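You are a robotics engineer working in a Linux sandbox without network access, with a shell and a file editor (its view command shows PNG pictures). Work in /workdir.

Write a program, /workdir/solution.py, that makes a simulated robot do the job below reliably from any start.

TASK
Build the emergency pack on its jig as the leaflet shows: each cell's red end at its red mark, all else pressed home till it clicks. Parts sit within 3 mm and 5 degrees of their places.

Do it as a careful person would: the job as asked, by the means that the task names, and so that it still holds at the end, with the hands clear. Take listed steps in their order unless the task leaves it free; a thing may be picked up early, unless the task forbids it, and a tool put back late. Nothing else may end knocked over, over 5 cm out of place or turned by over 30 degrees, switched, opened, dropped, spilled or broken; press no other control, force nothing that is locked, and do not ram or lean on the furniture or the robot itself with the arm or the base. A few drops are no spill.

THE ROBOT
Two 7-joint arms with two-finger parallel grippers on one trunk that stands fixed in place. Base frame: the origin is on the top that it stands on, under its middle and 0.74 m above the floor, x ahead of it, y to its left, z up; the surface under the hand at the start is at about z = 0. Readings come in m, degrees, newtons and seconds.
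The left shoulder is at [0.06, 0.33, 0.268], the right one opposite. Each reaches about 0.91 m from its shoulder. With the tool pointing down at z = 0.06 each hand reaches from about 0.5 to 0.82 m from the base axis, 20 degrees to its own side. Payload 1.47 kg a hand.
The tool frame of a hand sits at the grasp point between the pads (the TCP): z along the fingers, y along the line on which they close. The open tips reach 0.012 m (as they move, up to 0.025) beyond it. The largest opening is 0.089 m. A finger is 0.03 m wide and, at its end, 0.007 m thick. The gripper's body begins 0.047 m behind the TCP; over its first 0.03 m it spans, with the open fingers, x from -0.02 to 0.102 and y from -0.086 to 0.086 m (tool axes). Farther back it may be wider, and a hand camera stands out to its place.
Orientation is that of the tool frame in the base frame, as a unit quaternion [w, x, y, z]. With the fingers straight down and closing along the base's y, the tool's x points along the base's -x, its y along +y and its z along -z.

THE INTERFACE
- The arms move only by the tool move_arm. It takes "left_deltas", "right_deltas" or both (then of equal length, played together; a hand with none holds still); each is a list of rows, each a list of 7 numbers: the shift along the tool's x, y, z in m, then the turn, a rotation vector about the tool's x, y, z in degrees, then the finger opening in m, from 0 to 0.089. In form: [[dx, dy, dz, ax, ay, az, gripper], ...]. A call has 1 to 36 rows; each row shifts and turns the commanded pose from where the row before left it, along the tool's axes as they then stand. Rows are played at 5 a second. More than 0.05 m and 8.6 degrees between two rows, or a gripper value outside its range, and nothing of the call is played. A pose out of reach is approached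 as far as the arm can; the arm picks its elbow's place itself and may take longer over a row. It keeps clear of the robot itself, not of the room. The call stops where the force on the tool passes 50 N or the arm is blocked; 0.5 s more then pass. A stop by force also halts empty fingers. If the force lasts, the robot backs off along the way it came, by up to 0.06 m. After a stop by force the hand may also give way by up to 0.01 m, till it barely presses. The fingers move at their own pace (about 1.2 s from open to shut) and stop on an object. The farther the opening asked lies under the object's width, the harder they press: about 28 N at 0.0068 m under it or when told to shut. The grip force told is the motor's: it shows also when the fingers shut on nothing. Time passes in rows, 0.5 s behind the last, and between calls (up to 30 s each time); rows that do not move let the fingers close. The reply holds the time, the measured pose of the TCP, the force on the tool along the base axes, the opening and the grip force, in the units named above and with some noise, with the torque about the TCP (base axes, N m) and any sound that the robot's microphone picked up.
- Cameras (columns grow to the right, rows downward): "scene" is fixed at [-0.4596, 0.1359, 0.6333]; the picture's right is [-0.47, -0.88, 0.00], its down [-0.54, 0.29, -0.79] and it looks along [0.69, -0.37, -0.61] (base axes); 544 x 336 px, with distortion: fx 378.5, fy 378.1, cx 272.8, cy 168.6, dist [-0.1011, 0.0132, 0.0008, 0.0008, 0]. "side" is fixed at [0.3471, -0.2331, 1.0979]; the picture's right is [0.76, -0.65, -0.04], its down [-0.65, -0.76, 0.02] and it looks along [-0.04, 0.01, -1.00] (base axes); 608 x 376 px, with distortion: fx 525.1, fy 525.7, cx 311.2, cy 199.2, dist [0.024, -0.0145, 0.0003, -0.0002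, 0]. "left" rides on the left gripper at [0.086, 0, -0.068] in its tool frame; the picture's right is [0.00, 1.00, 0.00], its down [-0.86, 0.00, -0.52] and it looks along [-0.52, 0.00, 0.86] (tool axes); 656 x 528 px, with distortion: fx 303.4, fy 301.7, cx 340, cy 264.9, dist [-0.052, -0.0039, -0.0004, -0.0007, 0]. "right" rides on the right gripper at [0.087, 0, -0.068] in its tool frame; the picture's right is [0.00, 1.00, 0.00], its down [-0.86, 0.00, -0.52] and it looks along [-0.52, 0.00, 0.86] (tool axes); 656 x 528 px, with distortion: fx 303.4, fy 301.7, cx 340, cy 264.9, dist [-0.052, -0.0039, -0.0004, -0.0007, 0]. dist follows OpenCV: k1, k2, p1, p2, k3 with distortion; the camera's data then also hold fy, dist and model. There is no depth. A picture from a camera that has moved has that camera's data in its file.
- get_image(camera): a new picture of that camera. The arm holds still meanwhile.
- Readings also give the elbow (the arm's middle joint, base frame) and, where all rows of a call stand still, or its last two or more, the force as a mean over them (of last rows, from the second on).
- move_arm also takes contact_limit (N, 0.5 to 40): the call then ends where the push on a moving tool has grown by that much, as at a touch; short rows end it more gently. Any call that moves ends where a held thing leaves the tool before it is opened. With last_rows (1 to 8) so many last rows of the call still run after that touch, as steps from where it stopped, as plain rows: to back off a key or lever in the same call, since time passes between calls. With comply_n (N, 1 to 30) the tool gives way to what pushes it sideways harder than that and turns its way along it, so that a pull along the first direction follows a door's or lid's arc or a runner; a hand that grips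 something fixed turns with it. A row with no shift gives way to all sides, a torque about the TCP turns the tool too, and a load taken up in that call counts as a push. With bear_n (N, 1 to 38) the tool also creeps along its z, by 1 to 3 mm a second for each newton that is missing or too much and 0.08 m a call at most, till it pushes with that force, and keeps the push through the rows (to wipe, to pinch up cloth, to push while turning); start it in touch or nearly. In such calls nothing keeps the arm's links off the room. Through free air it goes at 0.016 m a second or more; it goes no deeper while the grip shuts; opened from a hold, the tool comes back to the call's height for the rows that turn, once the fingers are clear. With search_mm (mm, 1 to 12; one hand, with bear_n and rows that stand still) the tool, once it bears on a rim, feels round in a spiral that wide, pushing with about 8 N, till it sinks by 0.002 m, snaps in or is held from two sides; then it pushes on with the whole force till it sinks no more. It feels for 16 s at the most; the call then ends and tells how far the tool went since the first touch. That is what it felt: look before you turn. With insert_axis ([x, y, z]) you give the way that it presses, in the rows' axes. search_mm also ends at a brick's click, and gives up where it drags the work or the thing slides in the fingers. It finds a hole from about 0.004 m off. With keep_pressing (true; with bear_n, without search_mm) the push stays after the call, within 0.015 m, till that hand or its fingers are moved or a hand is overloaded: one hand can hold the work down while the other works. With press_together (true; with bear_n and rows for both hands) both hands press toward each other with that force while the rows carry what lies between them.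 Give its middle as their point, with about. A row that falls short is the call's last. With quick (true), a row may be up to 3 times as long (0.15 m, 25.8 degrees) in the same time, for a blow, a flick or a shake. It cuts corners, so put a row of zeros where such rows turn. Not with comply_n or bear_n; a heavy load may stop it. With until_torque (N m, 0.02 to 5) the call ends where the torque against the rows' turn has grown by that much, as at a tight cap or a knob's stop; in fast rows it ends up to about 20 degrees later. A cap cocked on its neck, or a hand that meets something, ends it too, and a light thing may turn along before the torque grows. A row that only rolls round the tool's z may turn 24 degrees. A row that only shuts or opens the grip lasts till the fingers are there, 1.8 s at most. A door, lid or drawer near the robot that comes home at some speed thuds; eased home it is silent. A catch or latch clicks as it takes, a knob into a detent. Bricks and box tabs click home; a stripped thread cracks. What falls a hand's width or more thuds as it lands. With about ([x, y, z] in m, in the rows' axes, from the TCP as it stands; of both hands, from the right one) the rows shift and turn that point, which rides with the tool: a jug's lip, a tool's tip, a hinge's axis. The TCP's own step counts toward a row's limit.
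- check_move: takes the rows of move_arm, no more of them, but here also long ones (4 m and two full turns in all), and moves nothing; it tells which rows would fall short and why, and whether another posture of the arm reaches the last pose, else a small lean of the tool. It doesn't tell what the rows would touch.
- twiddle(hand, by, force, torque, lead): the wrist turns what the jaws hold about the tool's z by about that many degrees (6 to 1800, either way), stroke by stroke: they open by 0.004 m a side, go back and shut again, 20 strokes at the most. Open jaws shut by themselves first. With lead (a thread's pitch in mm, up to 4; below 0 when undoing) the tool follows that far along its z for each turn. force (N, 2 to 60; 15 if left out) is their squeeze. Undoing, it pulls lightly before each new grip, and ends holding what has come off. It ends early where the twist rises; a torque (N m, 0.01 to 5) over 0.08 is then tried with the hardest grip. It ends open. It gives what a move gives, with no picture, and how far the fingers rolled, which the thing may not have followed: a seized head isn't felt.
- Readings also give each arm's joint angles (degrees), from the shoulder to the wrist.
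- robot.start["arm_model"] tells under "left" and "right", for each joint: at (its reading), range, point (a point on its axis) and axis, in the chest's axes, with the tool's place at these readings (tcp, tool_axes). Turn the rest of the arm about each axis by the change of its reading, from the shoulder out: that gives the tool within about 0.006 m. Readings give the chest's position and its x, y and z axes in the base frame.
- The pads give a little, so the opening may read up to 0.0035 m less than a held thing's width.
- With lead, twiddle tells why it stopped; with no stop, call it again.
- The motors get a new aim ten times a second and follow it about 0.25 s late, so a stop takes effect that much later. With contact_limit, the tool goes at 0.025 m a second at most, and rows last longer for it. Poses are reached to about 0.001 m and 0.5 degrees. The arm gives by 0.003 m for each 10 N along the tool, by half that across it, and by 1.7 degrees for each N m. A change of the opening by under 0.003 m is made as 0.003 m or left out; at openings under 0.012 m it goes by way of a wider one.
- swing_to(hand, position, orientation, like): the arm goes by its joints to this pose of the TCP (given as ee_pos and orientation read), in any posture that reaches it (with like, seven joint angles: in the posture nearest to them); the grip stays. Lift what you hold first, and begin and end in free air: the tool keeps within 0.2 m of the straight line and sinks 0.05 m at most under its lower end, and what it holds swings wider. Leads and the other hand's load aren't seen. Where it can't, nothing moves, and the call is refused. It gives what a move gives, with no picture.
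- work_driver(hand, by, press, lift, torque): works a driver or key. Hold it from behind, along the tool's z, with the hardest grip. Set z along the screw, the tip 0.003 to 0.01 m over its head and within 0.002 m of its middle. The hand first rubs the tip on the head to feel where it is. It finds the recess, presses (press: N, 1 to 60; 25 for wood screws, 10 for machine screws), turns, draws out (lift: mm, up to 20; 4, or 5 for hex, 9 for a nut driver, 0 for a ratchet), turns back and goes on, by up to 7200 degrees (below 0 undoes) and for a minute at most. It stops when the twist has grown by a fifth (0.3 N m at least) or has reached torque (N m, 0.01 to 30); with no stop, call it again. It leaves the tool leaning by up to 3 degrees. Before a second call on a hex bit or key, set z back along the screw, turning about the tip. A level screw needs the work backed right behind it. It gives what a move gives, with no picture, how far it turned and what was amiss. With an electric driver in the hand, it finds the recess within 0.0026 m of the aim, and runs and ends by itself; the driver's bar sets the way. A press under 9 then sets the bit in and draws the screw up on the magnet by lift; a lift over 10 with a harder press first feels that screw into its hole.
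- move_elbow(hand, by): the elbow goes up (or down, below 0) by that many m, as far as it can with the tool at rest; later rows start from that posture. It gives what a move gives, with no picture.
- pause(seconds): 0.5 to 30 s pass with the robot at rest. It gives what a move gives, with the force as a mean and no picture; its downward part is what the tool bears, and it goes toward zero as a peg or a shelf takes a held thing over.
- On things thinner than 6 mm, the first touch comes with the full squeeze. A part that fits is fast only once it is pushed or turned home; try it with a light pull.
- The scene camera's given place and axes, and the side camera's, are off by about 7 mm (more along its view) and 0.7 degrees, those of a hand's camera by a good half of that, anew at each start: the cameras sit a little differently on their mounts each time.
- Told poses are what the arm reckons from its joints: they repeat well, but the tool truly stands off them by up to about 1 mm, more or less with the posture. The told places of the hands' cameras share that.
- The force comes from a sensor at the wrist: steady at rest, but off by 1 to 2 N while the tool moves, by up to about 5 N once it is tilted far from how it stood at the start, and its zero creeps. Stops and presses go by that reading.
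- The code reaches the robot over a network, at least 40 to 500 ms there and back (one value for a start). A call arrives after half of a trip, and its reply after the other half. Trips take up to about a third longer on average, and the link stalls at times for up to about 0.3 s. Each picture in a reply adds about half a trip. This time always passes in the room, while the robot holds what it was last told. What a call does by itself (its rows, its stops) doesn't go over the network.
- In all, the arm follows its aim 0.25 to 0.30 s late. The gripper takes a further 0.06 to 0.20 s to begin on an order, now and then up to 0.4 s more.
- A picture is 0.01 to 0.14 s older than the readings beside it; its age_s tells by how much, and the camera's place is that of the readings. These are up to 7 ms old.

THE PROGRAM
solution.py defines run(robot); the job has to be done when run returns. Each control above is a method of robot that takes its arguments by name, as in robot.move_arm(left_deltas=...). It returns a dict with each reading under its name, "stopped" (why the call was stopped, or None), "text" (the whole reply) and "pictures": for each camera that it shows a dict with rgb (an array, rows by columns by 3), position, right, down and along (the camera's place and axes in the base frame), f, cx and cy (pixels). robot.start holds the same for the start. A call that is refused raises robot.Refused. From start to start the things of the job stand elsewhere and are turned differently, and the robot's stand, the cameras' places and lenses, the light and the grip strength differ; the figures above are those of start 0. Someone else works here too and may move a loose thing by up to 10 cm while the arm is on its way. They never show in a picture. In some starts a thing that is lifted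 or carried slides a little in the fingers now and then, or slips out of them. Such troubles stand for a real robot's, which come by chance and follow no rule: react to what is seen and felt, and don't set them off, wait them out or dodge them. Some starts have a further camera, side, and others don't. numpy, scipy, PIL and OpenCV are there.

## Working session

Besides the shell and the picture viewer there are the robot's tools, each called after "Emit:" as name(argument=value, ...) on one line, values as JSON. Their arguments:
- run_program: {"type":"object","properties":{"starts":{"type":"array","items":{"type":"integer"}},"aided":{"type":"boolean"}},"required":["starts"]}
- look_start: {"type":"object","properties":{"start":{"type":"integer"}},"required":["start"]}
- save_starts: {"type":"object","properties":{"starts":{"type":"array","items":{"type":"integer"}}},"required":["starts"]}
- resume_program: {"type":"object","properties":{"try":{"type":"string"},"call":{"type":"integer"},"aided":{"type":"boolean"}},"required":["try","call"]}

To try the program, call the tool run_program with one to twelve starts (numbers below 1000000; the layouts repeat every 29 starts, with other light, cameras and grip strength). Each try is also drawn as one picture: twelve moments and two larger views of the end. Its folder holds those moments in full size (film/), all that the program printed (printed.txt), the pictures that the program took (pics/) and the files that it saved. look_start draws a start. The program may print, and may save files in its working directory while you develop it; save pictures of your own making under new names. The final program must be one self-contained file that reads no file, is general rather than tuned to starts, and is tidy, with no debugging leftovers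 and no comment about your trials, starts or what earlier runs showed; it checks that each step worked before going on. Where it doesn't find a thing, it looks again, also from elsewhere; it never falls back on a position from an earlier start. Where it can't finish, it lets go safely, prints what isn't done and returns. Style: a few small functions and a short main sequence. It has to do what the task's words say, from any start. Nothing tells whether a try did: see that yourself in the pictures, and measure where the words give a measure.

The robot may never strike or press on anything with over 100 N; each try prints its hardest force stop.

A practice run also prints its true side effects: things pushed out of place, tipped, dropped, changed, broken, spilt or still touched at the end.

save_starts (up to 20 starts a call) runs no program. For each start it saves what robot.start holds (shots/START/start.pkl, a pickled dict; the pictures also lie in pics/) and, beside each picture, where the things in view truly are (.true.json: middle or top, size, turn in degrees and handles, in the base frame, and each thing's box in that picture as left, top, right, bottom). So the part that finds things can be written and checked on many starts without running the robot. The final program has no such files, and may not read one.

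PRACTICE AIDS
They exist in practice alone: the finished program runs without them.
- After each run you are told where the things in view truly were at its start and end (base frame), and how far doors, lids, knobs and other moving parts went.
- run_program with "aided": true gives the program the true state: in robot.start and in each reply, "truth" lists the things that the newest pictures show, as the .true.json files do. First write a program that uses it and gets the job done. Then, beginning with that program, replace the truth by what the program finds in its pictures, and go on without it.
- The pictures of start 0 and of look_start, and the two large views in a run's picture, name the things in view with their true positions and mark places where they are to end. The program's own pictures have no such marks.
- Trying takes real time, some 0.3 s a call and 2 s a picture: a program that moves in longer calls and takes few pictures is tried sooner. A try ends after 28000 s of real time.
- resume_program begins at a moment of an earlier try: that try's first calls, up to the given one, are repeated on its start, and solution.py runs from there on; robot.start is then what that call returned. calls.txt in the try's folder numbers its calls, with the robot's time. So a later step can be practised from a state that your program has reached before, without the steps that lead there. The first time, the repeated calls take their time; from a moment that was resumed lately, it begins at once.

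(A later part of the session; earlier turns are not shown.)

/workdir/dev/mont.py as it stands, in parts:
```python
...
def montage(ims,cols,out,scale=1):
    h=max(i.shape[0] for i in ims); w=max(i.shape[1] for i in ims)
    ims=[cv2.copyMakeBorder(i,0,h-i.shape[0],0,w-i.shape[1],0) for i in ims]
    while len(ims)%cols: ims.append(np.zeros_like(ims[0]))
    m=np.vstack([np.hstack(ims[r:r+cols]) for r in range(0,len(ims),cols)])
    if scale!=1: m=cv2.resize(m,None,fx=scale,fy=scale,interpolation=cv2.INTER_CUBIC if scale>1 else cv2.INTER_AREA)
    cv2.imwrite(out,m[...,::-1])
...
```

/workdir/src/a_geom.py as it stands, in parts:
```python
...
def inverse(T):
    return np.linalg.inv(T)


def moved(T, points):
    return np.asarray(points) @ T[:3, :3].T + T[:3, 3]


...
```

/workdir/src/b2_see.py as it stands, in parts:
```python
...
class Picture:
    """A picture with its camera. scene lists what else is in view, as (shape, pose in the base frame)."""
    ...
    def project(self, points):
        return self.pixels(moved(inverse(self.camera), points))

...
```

```bash
cd /workdir && cat dev/mont.py dev/explore2.py dev/dims.py dev/m1.py lay.py; cat solution.py | tail -80
```

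```text
import pickle,sys,cv2,numpy as np
def montage(ims,cols,out,scale=1):
    h=max(i.shape[0] for i in ims); w=max(i.shape[1] for i in ims)
    ims=[cv2.copyMakeBorder(i,0,h-i.shape[0],0,w-i.shape[1],0) for i in ims]
    while len(ims)%cols: ims.append(np.zeros_like(ims[0]))
    m=np.vstack([np.hstack(ims[r:r+cols]) for r in range(0,len(ims),cols)])
    if scale!=1: m=cv2.resize(m,None,fx=scale,fy=scale,interpolation=cv2.INTER_CUBIC if scale>1 else cv2.INTER_AREA)
    cv2.imwrite(out,m[...,::-1])
def crop(im,x,y,w,h,s=1,gain=1):
    c=cv2.convertScaleAbs(im[max(0,y):y+h,max(0,x):x+w],alpha=gain)
    return cv2.resize(c,None,fx=s,fy=s,interpolation=cv2.INTER_CUBIC)
def grid_view(pic,T,z,rng,s,step=10,gamma=1):
    a,b=np.meshgrid(np.arange(rng[0],rng[1],s),np.arange(rng[3],rng[2],-s))
    P=np.stack([a,b,0*a+z],-1)*1e-3
    im=(255*(pic.sample(P@T[:3,:3].T+T[:3,3])/255.)**gamma).astype(np.uint8)
    for u in np.arange(-300,300,step):
        for v in np.arange(-300,300,step):
            cv2.circle(im,(int(round((u-rng[0])/s)),int(round((rng[3]-v)/s))),2 if u%50==0 and v%50==0 else 1,(255,255,0) if u==0 or v==0 else (255,0,255),-1)
    return im
import pickle
CAMP=np.array([.0865,0,-.068])
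def look_pose(t,yaw,pitch,dist,ang):
    T=down(yaw,pitch); a=np.radians(ang); R=T[:3,:3]
    T[:3,3]=np.array(t)-R@np.array([-np.sin(a),0,np.cos(a)])*dist-R@CAMP
    return T
class TB:
    def __init__(s,robot,truth):
        s.arms={h:Arm(robot,h,s) for h in('left','right')}
        s.top=block(shift(z=-1),(5,5,1)); s.set(truth)
    def set(s,truth):
        s.truth=truth; B=stand_blocks([a.chain.foot for a in s.arms.values()])
        cells=[t for t in truth if 'cell' in t['name']]
        s.jig=shift(*np.mean([t['centre'] for t in cells],0)[:2])@turn(z=cells[0]['yaw'])@shift(-.255,.11)
        B+=[block(s.jig@shift(y=1.43),(5,1,5)),block(s.jig@shift(x=1.64),(1,5,5)),block(s.jig,(.16,.05,.018))]
        for t in truth:
            T=shift(*t['centre'])@turn(z=t['yaw'])
            if 'leaf' in t['name']: B.append(block(T@shift(y=-.0965,z=-.133)@turn(x=54)@shift(y=.163,z=-.1),(.21,.163,.1)))
            else: B.append(block(T,np.array(t['size'])/2))
        s.B=B
    def blocks(s,arm):
        o=[a for a in s.arms.values() if a is not arm][0]
        hand,links=o.balls(o.q); b=np.r_[hand[0],links[0]]
        return s.B+[block(shift(*p[:3]),(0,0,0),p[3]+.01) for p in b if p[3]>.012]
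def goto(arm,T,m=.012):
    q,ok=arm.chain.solve(T)
    if not ok[0]: print('no ik'); return False
    r=arm.room(q,arm.bench.blocks(arm)+[arm.bench.top])[0]
    if r<m: print('no room',r); return False
    try: arm.swing(q[0])
    except Trouble as e: print(e); return False
    return True
def snap(arm,name,S):
    r=arm.robot.get_image(camera=arm.name); p=dict(r['pictures'][arm.name]); p['hand']=arm.name; p['read']={k:v for k,v in arm.reply.items() if k!='pictures'}; p['truth']=r.get('truth')
    S.append((name,p)); return p
import sys,pickle,time; sys.path.insert(0,'dev')
from mont import *
exec(''.join(open('src/'+f).read() for f in('a_geom.py','b1_shape.py','b2_see.py','c_kin.py')))
def tool_of(p):
    r=p['read']; h=p['hand']; w,x,y,z=r[h+'_orientation']; T=shift(*r[h+'_ee_pos']); T[:3,:3]=Rotation.from_quat([x,y,z,w]).as_matrix(); return T
def fingers(g,grow=0):
    h,t=g/2/MM,tip_reach(g)/MM
    return Shape(*[box('black',(-15-grow,15+grow),(s*(h-grow),s*(h+6.5+grow)),(t-39,t+grow)) for s in(-1,1)],*[box('black',(-9-grow,9+grow),(s*h,s*(h+12+grow)),(t-60,t-7+grow)) for s in(-1,1)])
def overlay(pic,shape,local,others=(),s=3,reach=3,pad=15,gamma=1):
    idx,n,ch=outline(pic,shape,local,others); px=pic.pixels(moved(local,shape.points[idx]))
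    lo=np.maximum(px.min(0)-pad,0).astype(int); hi=(px.max(0)+pad).astype(int)
    im=cv2.resize((255*(pic.rgb[lo[1]:hi[1],lo[0]:hi[0]]/255)**gamma).astype(np.uint8),None,fx=s,fy=s,interpolation=cv2.INTER_CUBIC)
    off,cl=find_edges(pic,px,n,ch,reach)
    for p,o,c in zip(px,off,cl): cv2.circle(im,tuple(int(v) for v in np.round(((p-lo+.5)*s-.5)*16)),16,(0,255,0) if abs(o)<.6 and c>.1 else (255,0,255) if c>.1 else (255,255,0),-1,cv2.LINE_AA,4)
    return im
def bundle(groups,dims,corr,fit_cam,rounds=(8,5,3,2,2),loose=.4,show=True):
    """groups: list of dict(fn,pose,pics,sigma); dims: name->value (mutated); corr: hand->6 vector (mutated)"""
    names=list(dims); hands=list(fit_cam)
    pics={id(p):p for g in groups for p in g['pics']}; ids=list(pics); P={k:Picture(p) for k,p in pics.items()}
    nd=len(names); o1=nd; o2=o1+6*len(hands); o3=o2+6*len(groups); N=o3+6*len(ids)
    sig=np.r_[[2.]*nd,[4,4,4,.6,.6,.6]*len(hands),np.concatenate([g.get('sigma',[10,10,.01,.01,.01,5]) for g in groups]),[loose,loose,loose,loose/8,loose/8,loose/8]*len(ids)]
    x=np.zeros(N); d0=np.array([dims[n] for n in names],float)
    for i,h in enumerate(hands): x[o1+6*i:o1+6*i+6]=corr[h]
    def cam(x,k):
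        h=pics[k]['hand']; c=x[o1+6*hands.index(h):][:6] if h in hands else corr[h]
        return P[k].told@nudge(c)@nudge(x[o3+6*ids.index(k):][:6])
    def loc(x,gi,k): return inverse(cam(x,k))@groups[gi]['pose']@nudge(x[o2+6*gi:][:6])
    F=fingers(.0888,2)
    for reach in rounds:
        D=dict(zip(names,d0+x[:nd])); Js=[];es=[];cs=[];gs=[]
        for gi,g in enumerate(groups):
            sh=Shape(*g['fn'](D)); g['shape']=sh
            dv={}
            for j,n in enumerate(names):
                v=np.concatenate([v for _,v in g['fn']({**D,n:D[n]+.01})])*MM-sh.vertices
                if abs(v).max()>1e-9: dv[j]=v
            for p in g['pics']:
                k=id(p); pic=P[k]; pic.camera=cam(x,k); L=loc(x,gi,k)
                idx,n,ch=outline(pic,sh,L,[(F,tool_of(p))]+g.get('others',[]))
                if not len(idx): continue
                f=lambda L,pts:(pic.pixels(moved(L,pts))*n).sum(1); pts=sh.points[idx]; f0=f(L,pts)
                off,cl=find_edges(pic,pic.pixels(moved(L,pts)),n,ch,reach)
                J=np.zeros((len(idx),N)); e=sh.ends[idx]; t=sh.part[idx]
                for j,v in dv.items(): J[:,j]=(f(L,pts+v[e[:,0]]*(1-t)+v[e[:,1]]*t)-f0)/.01
                cols=list(range(o2+6*gi,o2+6*gi+6))+list(range(o3+6*ids.index(k),o3+6*ids.index(k)+6))
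                if p['hand'] in hands: cols+=list(range(o1+6*hands.index(p['hand']),o1+6*hands.index(p['hand'])+6))
                for j in cols: y=x.copy(); y[j]+=.01; J[:,j]=(f(loc(y,gi,k),pts)-f0)/.01
                Js.append(J);es.append(-off);cs.append(cl);gs.append(np.full(len(idx),gi))
        J=np.concatenate(Js);e=np.concatenate(es);c=np.concatenate(cs);gs=np.concatenate(gs); dx=np.zeros(N); pr=1/sig**2
        for w in np.geomspace(reach,max(.5,reach/5),6):
            W=c/(1+((e+J@dx)/w)**2)**2; H=(J.T*W)@J+np.diag(pr); dx=-np.linalg.solve(H,(J.T*W)@e+pr*x)
        x+=dx
    sd=np.sqrt(np.diag(np.linalg.inv(H))); r=e+J@dx
    for j,n in enumerate(names): dims[n]=d0[j]+x[j]
    if show: print(' '.join(f'{n}={dims[n]:.2f}'+(f'(±{sd[j]:.1f})' if sd[j]>.15 else '') for j,n in enumerate(names) if sd[j]<1.99))
    for i,h in enumerate(hands): corr[h]=x[o1+6*i:][:6].copy(); print(h,corr[h].round(2),sd[o1+6*i:][:6].round(2))
    for gi,g in enumerate(groups):
        g['views']=[(P[id(p)],loc(x,gi,id(p)),[(F,tool_of(p))]+g.get('others',[])) for p in g['pics']]
        g['pose']=g['pose']@nudge(x[o2+6*gi:][:6]); m=gs==gi
        if show: print(g['name'],(g['pose'][:3,3]*1e3).round(1),round(heading(g['pose'][:,0]),2),'med',np.median(abs(r[m])).round(2),'in',np.mean((abs(r[m])<1)&(c[m]>.1)).round(2))
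    if show: print('per-picture rms',np.sqrt((x[o3:].reshape(-1,6)**2).mean(0)).round(2))
from dims import *
S=pickle.load(open('runs/008_start25/S.pkl','rb')); by=lambda n:[p for m,p in S if m==n]
d=dict(jx=160,jy=50,jz=8,px=135,py=10,pr=2.8,ph=7,pt=10,
 fx=128,fy=29,fz=3,wx=125,wy=26,wz=16,ex=142,ey=10,ew=18,ez=3,hx=135,hr=3.2,m1=43,m2=75,m3=107,mw=16,my0=10,my1=21,
 lx=96,ly=29,lz=30,g0=-9,g1=91,gy=23,r1=-69,r2=-34,rr=10.5,ri=8.7,h1=5,h2=4,
 bx=53,by=22,bz=1.6,ox=-42,oy=11.5,ow=15.5,oh=20.5,gx=-42,gyy=-11,gw=15.5,gh=20.5,ux=-5,uy=10.5,uw=18.5,uh=18.5,rx=-5,ry=-13,rw=20,rh=13,
 a1x=-25,a1y=0,a2x=46,a2y=14,ar=2.7,tx=31,ty=0,tw=20,th=20,tz=19,sw=7,sx=21,
 osx=-42,osy=11.5,osw=6.5,osh=12,gsx=-42,gsy=-11,gsw=6.5,gsh=9,usx=-5,usy=10.5,usw=10,ush=9,rsx=-5,rsy=-13,rsw=12,rsh=4.5,sz=7,sc=.8,
 c1x=46,c1y=-4,c2y=-14,cr=3.8,cz=12)
def jig(D): return [box('grey',(-D['jx'],D['jx']),(-D['jy'],D['jy']),(0,D['jz']))]+[drum('brass',s*D['px'],D['py'],(D['pr'],D['jz']),(D['pr'],D['jz']+D['ph']),(1.2,D['jz']+D['pt'])) for s in(-1,1)]
def case(D):
    P=[box('white',(-D['fx'],D['fx']),(-D['fy'],D['fy']),(0,D['fz']))]
    for s in(-1,1):
        P+=[box('white',(-D['wx'],D['wx']),(s*(D['wy']-3),s*D['wy']),(1,D['wz'])),box('white',(s*(D['wx']-3),s*D['wx']),(-D['wy'],D['wy']),(1,D['wz'])),
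            box('white',(s*120,s*D['ex']),about(D['ey'],D['ew']),(0,D['ez']))]
    for k,s in(('m1',1),('m2',-1),('m3',1)):
        P+=[patch('red',about(D[k],D['mw']),(s*D['my0'],s*D['my1']),D['fz'])]+[box('white',about(D[k]+t*13,2.5),(-17,17),(1,13)) for t in(-1,1)]
    return P
def lid(D):
    z=D['lz']
    return [box('white',(-D['lx'],D['lx']),(-D['ly'],D['ly']),(z-3,z),.5),box('white',(D['lx']-3,D['lx']),(-D['ly'],D['ly']),(0,z),.5),patch('green',(D['g0'],D['g1']),(-D['gy'],D['gy']),z),
      *[box('white',(-D['lx'],D['lx']),(s*(D['ly']-2.5),s*D['ly']),(0,z),.5) for s in(-1,1)],
      spot('red',D['r1'],0,D['rr'],z),spot('green',D['r2'],0,D['rr'],z),spot('white',D['r1'],0,D['ri'],z+.05),spot('white',D['r2'],0,D['ri'],z+.05)]
def stud(x,y,w,h,z0,z1,c):
    return 'black',np.array([(x+i*(w/2-k),y+j*(h/2-k),z) for k,z in((0,z0),(0,z1-1.5*c),(c,z1)) for i in(-1,1) for j in(-1,1)])
def board(D):
    z=D['bz']
    return [box('green',(-D['bx'],D['bx']),(-D['by'],D['by']),(0,z)),
      *[patch(c,about(D[x],D[w]),about(D[y],D[h]),z) for c,x,y,w,h in[('orange','ox','oy','ow','oh'),('lime','gx','gyy','gw','gh'),('blue','ux','uy','uw','uh'),('red','rx','ry','rw','rh')]],
      *[stud(D[k+'sx'],D[k+'sy'],D[k+'sw'],D[k+'sh'],z,D['sz'],D['sc']) for k in 'ogur'],
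      spot('bench',D['a1x'],D['a1y'],D['ar'],z),spot('bench',D['a2x'],D['a2y'],D['ar'],z),
      box('yellow',about(D['tx'],D['tw']),about(D['ty'],D['th']),(z,D['tz']),.8),box('black',about(D['tx'],D['sx']),about(D['ty'],D['sw']),(z,D['tz']+.3)),
      *[drum('black',D['c1x'],D[k],(D['cr'],z),(D['cr'],D['cz'])) for k in('c1y','c2y')]]
corr={'left':np.zeros(6),'right':np.zeros(6)}
G=[dict(name='jig',fn=jig,pose=shift(.225,-.146)@turn(z=-94)@shift(-.255,.11)@shift(-.006,-.003),pics=by('jig')),
   dict(name='case',fn=case,pose=shift(.195,.153)@turn(z=92),pics=by('case')),
   dict(name='lid',fn=lid,pose=shift(.378,-.235)@turn(z=-93),pics=by('lid'))]
bundle(G,{**d},corr,['right'],rounds=(16,12,8),show=False)
bundle(G,d,corr,['right'],rounds=(8,5,3,2,2))
H=[dict(name='board',fn=board,pose=shift(.463,.299)@turn(z=-96),pics=by('board'))]
bundle(H,{**d},corr,['left'],rounds=(16,12,8),show=False)
bundle(H,d,corr,['left'],rounds=(6,4,3,2,2))
pickle.dump((d,corr,[g['pose'] for g in G+H],[[(v[0].camera) for v in g['views']] for g in G+H]),open('dev/m1.pkl','wb'))
ims=[overlay(g['views'][i][0],g['shape'],g['views'][i][1],g['views'][i][2],s) for g,i,s in((G[0],2,1.5),(G[1],1,2),(G[1],6,1.5),(H[0],5,2.5))]
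montage(ims,2,'view/a.png')
import json,glob,sys
def truth(i):
    T={}
    for f in glob.glob(f'shots/{i}/pics/*.true.json'):
        for t in json.load(open(f))['things']:
            T[(t['name'],tuple(t['centre']))]=t
    return sorted(T.values(),key=lambda t:t['name'])
if __name__=='__main__':
    names={}
    for i in range(29):
        for t in truth(i):
            names.setdefault(t['name'],[]).append((i,t))
    for n,l in names.items():
        print(n, set(tuple(t['size']) for i,t in l), set(k for i,t in l for k in t))
        print('   ',' '.join(f"{i}:({t['centre'][0]:.2f},{t['centre'][1]:.2f},{t['yaw']:.0f},t{t['tilt']})" for i,t in l))
    def rows(self, start, goal, step):
        far, angle = gap(start, goal)
        count = min(30, int(max(far / step, angle / 6)) + 1)
        twist = rotation_vector(inverse(start) @ goal) / count
        way = (goal[:3, 3] - start[:3, 3]) / count
        return [[*((start @ turn(*twist * i))[:3, :3].T @ way).tolist(), *twist.tolist(), float(self.opening)]
                for i in range(count)]

    def play(self, rows, **options):
        return self.read(self.robot.move_arm(**{self.name + '_deltas': rows}, **options))

    def line(self, goal, step=.02, **options):
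        """Goes straight to a pose."""
        return self.play(self.rows(self.pose, goal, step), **options)

    def grip(self, opening):
        self.opening = opening
        return self.play([[0, 0, 0, 0, 0, 0, float(opening)]])


import pickle
CAMP=np.array([.0865,0,-.068])
def look_pose(t,yaw,pitch,dist,ang):
    T=down(yaw,pitch); a=np.radians(ang); R=T[:3,:3]
    T[:3,3]=np.array(t)-R@np.array([-np.sin(a),0,np.cos(a)])*dist-R@CAMP
    return T
class TB:
    def __init__(s,robot,truth):
        s.arms={h:Arm(robot,h,s) for h in('left','right')}
        s.top=block(shift(z=-1),(5,5,1)); s.set(truth)
    def set(s,truth):
        s.truth=truth; B=stand_blocks([a.chain.foot for a in s.arms.values()])
        cells=[t for t in truth if 'cell' in t['name']]
        s.jig=shift(*np.mean([t['centre'] for t in cells],0)[:2])@turn(z=cells[0]['yaw'])@shift(-.255,.11)
        B+=[block(s.jig@shift(y=1.43),(5,1,5)),block(s.jig@shift(x=1.64),(1,5,5)),block(s.jig,(.16,.05,.018))]
        for t in truth:
            T=shift(*t['centre'])@turn(z=t['yaw'])
            if 'leaf' in t['name']: B.append(block(T@shift(y=-.0965,z=-.133)@turn(x=54)@shift(y=.163,z=-.1),(.21,.163,.1)))
            else: B.append(block(T,np.array(t['size'])/2))
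        s.B=B
    def blocks(s,arm):
        o=[a for a in s.arms.values() if a is not arm][0]
        hand,links=o.balls(o.q); b=np.r_[hand[0],links[0]]
        return s.B+[block(shift(*p[:3]),(0,0,0),p[3]+.01) for p in b if p[3]>.012]
def goto(arm,T,m=.012):
    q,ok=arm.chain.solve(T)
    if not ok[0]: print('no ik'); return False
    r=arm.room(q,arm.bench.blocks(arm)+[arm.bench.top])[0]
    if r<m: print('no room',r); return False
    try: arm.swing(q[0])
    except Trouble as e: print(e); return False
    return True
def snap(arm,name,S):
    r=arm.robot.get_image(camera=arm.name); p=dict(r['pictures'][arm.name]); p['hand']=arm.name; p['read']={k:v for k,v in arm.reply.items() if k!='pictures'}; p['truth']=r.get('truth')
    S.append((name,p)); return p
TRUTH=[{'name': 'blue relay', 'centre': [0.262, 0.0, 0.009], 'size': [0.017, 0.016, 0.017], 'yaw': 120.0}, {'name': 'charger board', 'centre': [0.463, 0.299, 0.01], 'size': [0.106, 0.044, 0.019], 'yaw': -96.0}, {'name': 'cord grip', 'centre': [0.271, 0.342, 0.006], 'size': [0.012, 0.018, 0.017], 'yaw': 132.0}, {'name': 'cord grip', 'centre': [0.299, 0.555, 0.006], 'size': [0.012, 0.018, 0.017], 'yaw': -144.0}, {'name': 'emergency pack leaflet', 'centre': [0.637, 0.104, 0.133], 'size': [0.42, 0.193, 0.265], 'yaw': -92.0}, {'name': 'green charge lens', 'centre': [0.494, -0.132, 0.007], 'size': [0.016, 0.016, 0.014], 'yaw': -151.0}, {'name': 'green lamp terminal', 'centre': [0.175, 0.43, 0.007], 'size': [0.013, 0.016, 0.016], 'yaw': 166.0}, {'name': 'grey terminal cover', 'centre': [0.287, -0.281, 0.015], 'size': [0.06, 0.058, 0.03], 'yaw': 110.0}, {'name': 'long pack lid', 'centre': [0.378, -0.235, 0.015], 'size': [0.192, 0.058, 0.03], 'yaw': -93.0}, {'name': 'orange mains terminal', 'centre': [0.422, 0.416, 0.007], 'size':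 [0.013, 0.019, 0.016], 'yaw': -16.0}, {'name': 'red fuse', 'centre': [0.271, 0.075, 0.006], 'size': [0.019, 0.011, 0.016], 'yaw': 88.0}, {'name': 'red test button', 'centre': [0.494, -0.079, 0.007], 'size': [0.016, 0.016, 0.014], 'yaw': 56.0}, {'name': 'white pack case', 'centre': [0.195, 0.153, 0.008], 'size': [0.284, 0.058, 0.016], 'yaw': 92.0}, {'name': 'yellow cell', 'centre': [0.229, -0.098, 0.015], 'size': [0.023, 0.043, 0.023], 'yaw': -94.0}, {'name': 'yellow cell', 'centre': [0.225, -0.146, 0.015], 'size': [0.023, 0.043, 0.023], 'yaw': -94.0}, {'name': 'yellow cell', 'centre': [0.222, -0.194, 0.015], 'size': [0.023, 0.043, 0.023], 'yaw': -94.0}]
def run(robot):
    B=TB(robot,TRUTH); S=[]; L,R=B.arms['left'],B.arms['right']
    T={}
    for t in TRUTH: T.setdefault(t['name'].split()[-1] if 'term' not in t['name'].split()[-1] else t['name'].split()[0],[]).append(t)
    goto(L,shift(.15,.62,.25)@down(200))
    def see(arm,name,t,yaws,pitch,dist,ang):
        for y in yaws:
            if goto(arm,look_pose(t,y,pitch,dist,ang)): snap(arm,name,S)
            else: print('  skipped',name,y)
    def small(arm,k,i=0):
        t=T[k][i]; ys=sorted((t['yaw']+np.arange(4)*90+25)%360)
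        see(arm,k,t['centre'],ys,27,.085,25)
    for k in ('fuse','relay','button','lens'): small(R,k)
    t=T['cover'][0]; see(R,'cover',t['centre'],sorted((t['yaw']+np.arange(4)*90+20)%360),25,.14,27)
    t=T['lid'][0]; see(R,'lid',t['centre'],[87,120,240,267],28,.2,27); see(R,'lid',t['centre'],[177,130],-10,.22,15)
    t=T['cell'][1]; see(R,'cell',t['centre'],[40,86,130,176,266,320],20,.14,25); see(R,'cell',t['centre'],[176],-15,.14,15)
    for x in (-.11,0,.11):
        c=moved(shift(*T['case'][0]['centre'])@turn(z=92),[x,0,0])
        see(R,'case',c,[92,140,182,272],15 if x else 0,.12 if x else .2,20)
    for x in (-.13,0,.13): see(R,'jig',moved(B.jig,[x,0,0]),[86,176,266],15 if x else -10,.11 if x else .25,20)
    goto(R,shift(.25,-.45,.25)@down(180))
    t=T['board'][0]; see(L,'board',t['centre'],[40,84,174,264,320],25,.11,22); see(L,'board',t['centre'],[84,174,264],-15,.13,15)
    small(L,'orange'); small(L,'grip',1); small(L,'green')
    pickle.dump(S,open('S.pkl','wb'))
```

```bash
cd /workdir && cat > /tmp/v.py <<'E'
import sys; sys.path.insert(0,'dev')
from mont import *
S=pickle.load(open('runs/008_start25/S.pkl','rb'))
print([(i,n) for i,(n,p) in enumerate(S)])
montage([S[i][1]['rgb'] for i in (8,9,10,11,14,15)],3,'view/a.png')
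montage([S[i][1]['rgb'] for i in (0,1,7,32,33,36)],3,'view/b.png')
E
python3 /tmp/v.py
```

```text
[(0, 'button'), (1, 'cover'), (2, 'lid'), (3, 'lid'), (4, 'lid'), (5, 'lid'), (6, 'lid'), (7, 'cell'), (8, 'case'), (9, 'case'), (10, 'case'), (11, 'case'), (12, 'case'), (13, 'case'), (14, 'case'), (15, 'case'), (16, 'jig'), (17, 'jig'), (18, 'jig'), (19, 'jig'), (20, 'jig'), (21, 'jig'), (22, 'jig'), (23, 'jig'), (24, 'jig'), (25, 'board'), (26, 'board'), (27, 'board'), (28, 'board'), (29, 'board'), (30, 'board'), (31, 'board'), (32, 'orange'), (33, 'orange'), (34, 'orange'), (35, 'orange'), (36, 'grip'), (37, 'grip'), (38, 'grip'), (39, 'grip')]
```

View /workdir/view/a.png

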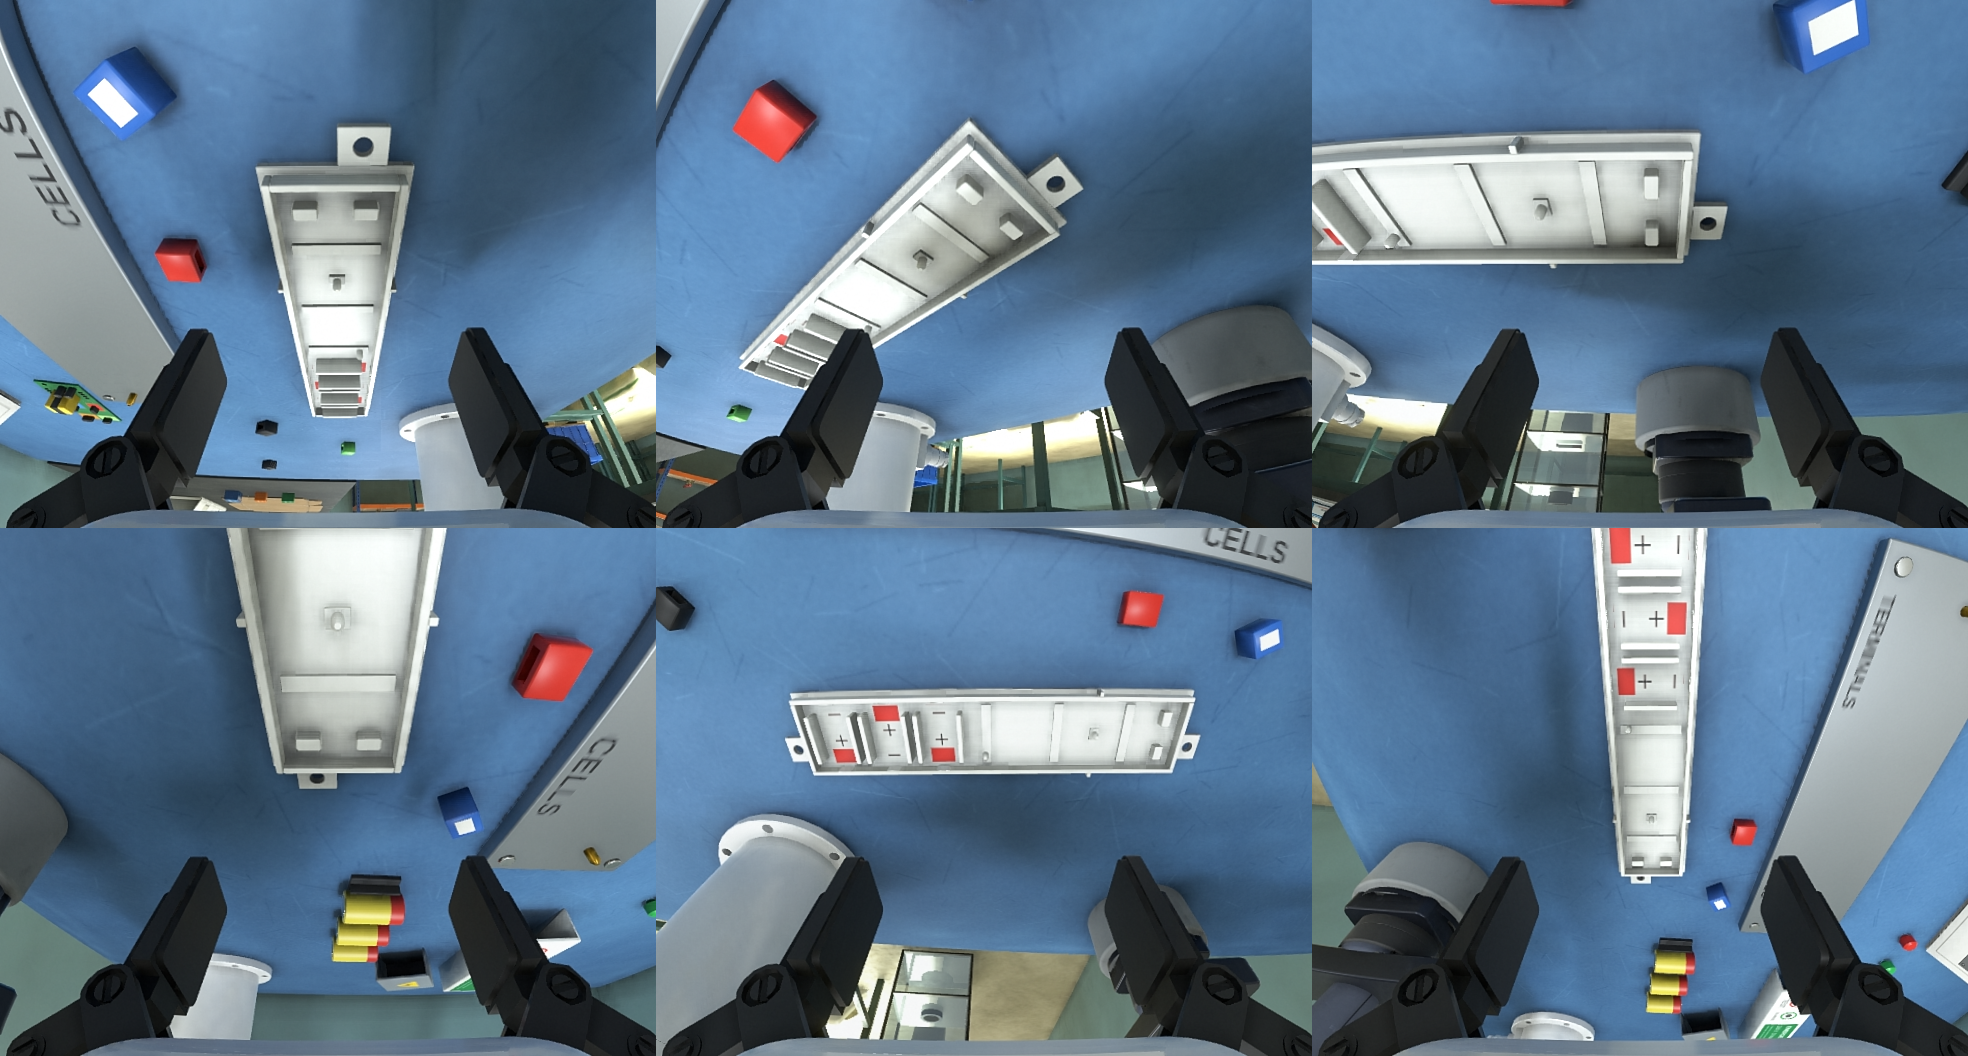

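View /workdir/view/b.png

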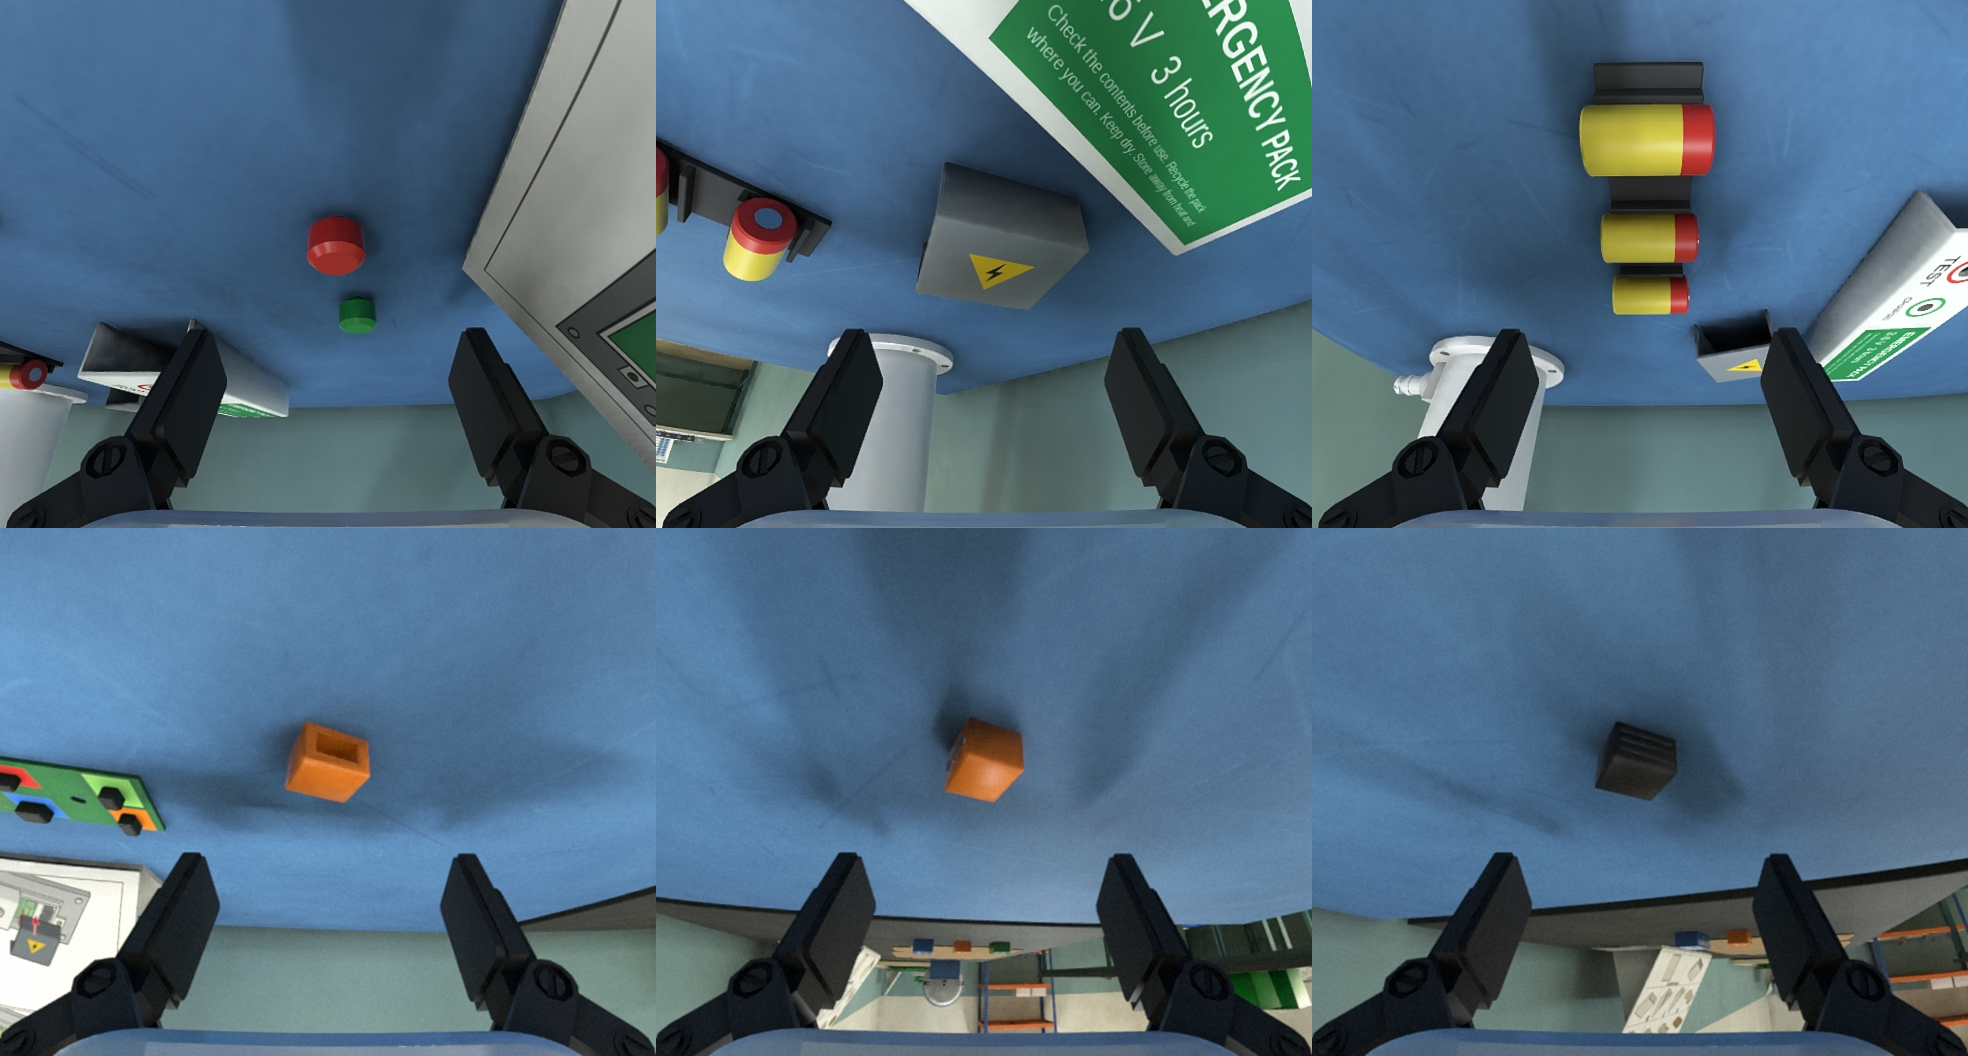

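```bash
cd /workdir && cat > dev/m2.py <<'E'
from dims import *
S=pickle.load(open('runs/008_start25/S.pkl','rb')); by=lambda n:[p for m,p in S if m==n]
d,corr,poses,cams=pickle.load(open('dev/m1.pkl','rb'))
def ortho(pic,T,z,rng,s,step=5,lo=60,hi=255):
    a,b=np.meshgrid(np.arange(rng[0],rng[1],s),np.arange(rng[3],rng[2],-s))
    P=moved(T,np.stack([a,b,0*a+z],-1)*1e-3)
    im=cv2.remap(pic.rgb,*[v.astype(np.float32) for v in np.moveaxis(pic.project(P),-1,0)],cv2.INTER_CUBIC)
    im=np.clip((im.astype(float)-lo)*255/(hi-lo),0,255).astype(np.uint8)
    for u in np.arange(-300,300,step):
        for v in np.arange(-300,300,step):
            cv2.circle(im,(int(round((u-rng[0])/s)),int(round((rng[3]-v)/s))),2 if u%10==0 and v%10==0 else 1,(0,200,255) if u%50==0 or v==0 else (255,0,255),-1)
    return im
def pics(gi,name):
    out=[]
    for p,c in zip(by(name),cams[gi]):
        P=Picture(p); P.camera=c; out.append(P)
    return out
if __name__=='__main__':
    C=pics(1,'case')
    for P in C: print(moved(inverse(poses[1]),P.camera[:3,3]).round(3))
    montage([ortho(C[i],poses[1],z,(-130,-60,-30,30),.11) for z in (8,) for i in (0,1,2,3,4,6)],3,'view/a.png')
E
python3 dev/m2.py
```

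```text
[-0.181  0.002  0.104]
[-0.16  -0.051  0.105]
[-0.112 -0.071  0.105]
[-0.039 -0.     0.105]
[-0.072  0.002  0.196]
[-0.048 -0.051  0.196]
[-0.002 -0.071  0.195]
[ 0.071 -0.002  0.195]
```

View /workdir/view/a.png

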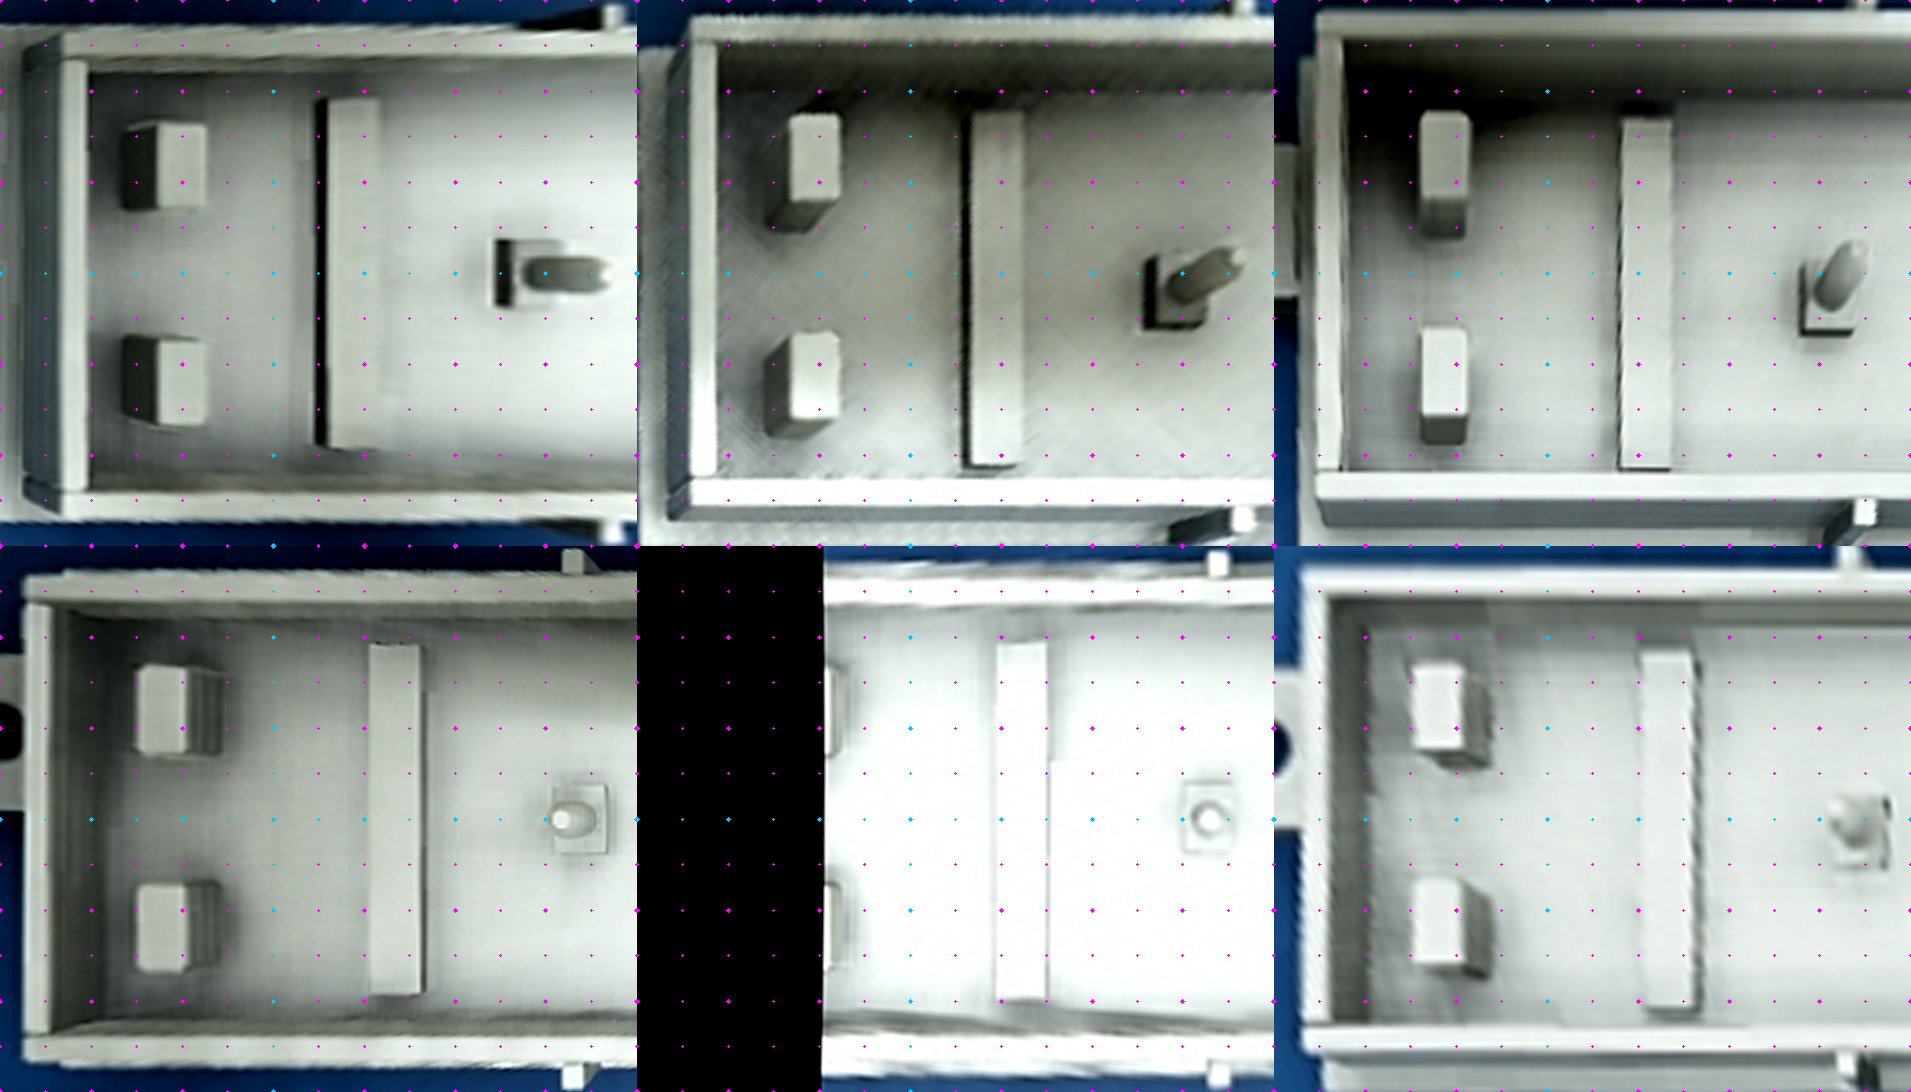

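```bash
cd /workdir && cat > /tmp/v.py <<'E'
import sys; sys.path.insert(0,'dev')
from m2 import *
C=pics(1,'case')
montage([ortho(C[i],poses[1],z,(-10,130,-32,32),.15) for z in (12,) for i in (4,5,6,7)],2,'view/a.png')
ims=[]
for i in (0,4,9,11,14,21,22,28):
    s=pickle.load(open(f'shots/{i}/start.pkl','rb'))
    for c in ('scene','left','right'):
        im=s['pictures'][c]['rgb']; ims.append(cv2.resize(im,None,fx=264/im.shape[0],fy=264/im.shape[0],interpolation=cv2.INTER_AREA))
rows=[np.hstack(ims[k:k+6]) for k in range(0,len(ims),6)]
montage(rows,1,'view/b.png')
E
python3 /tmp/v.py
```

```text
(no output)
```

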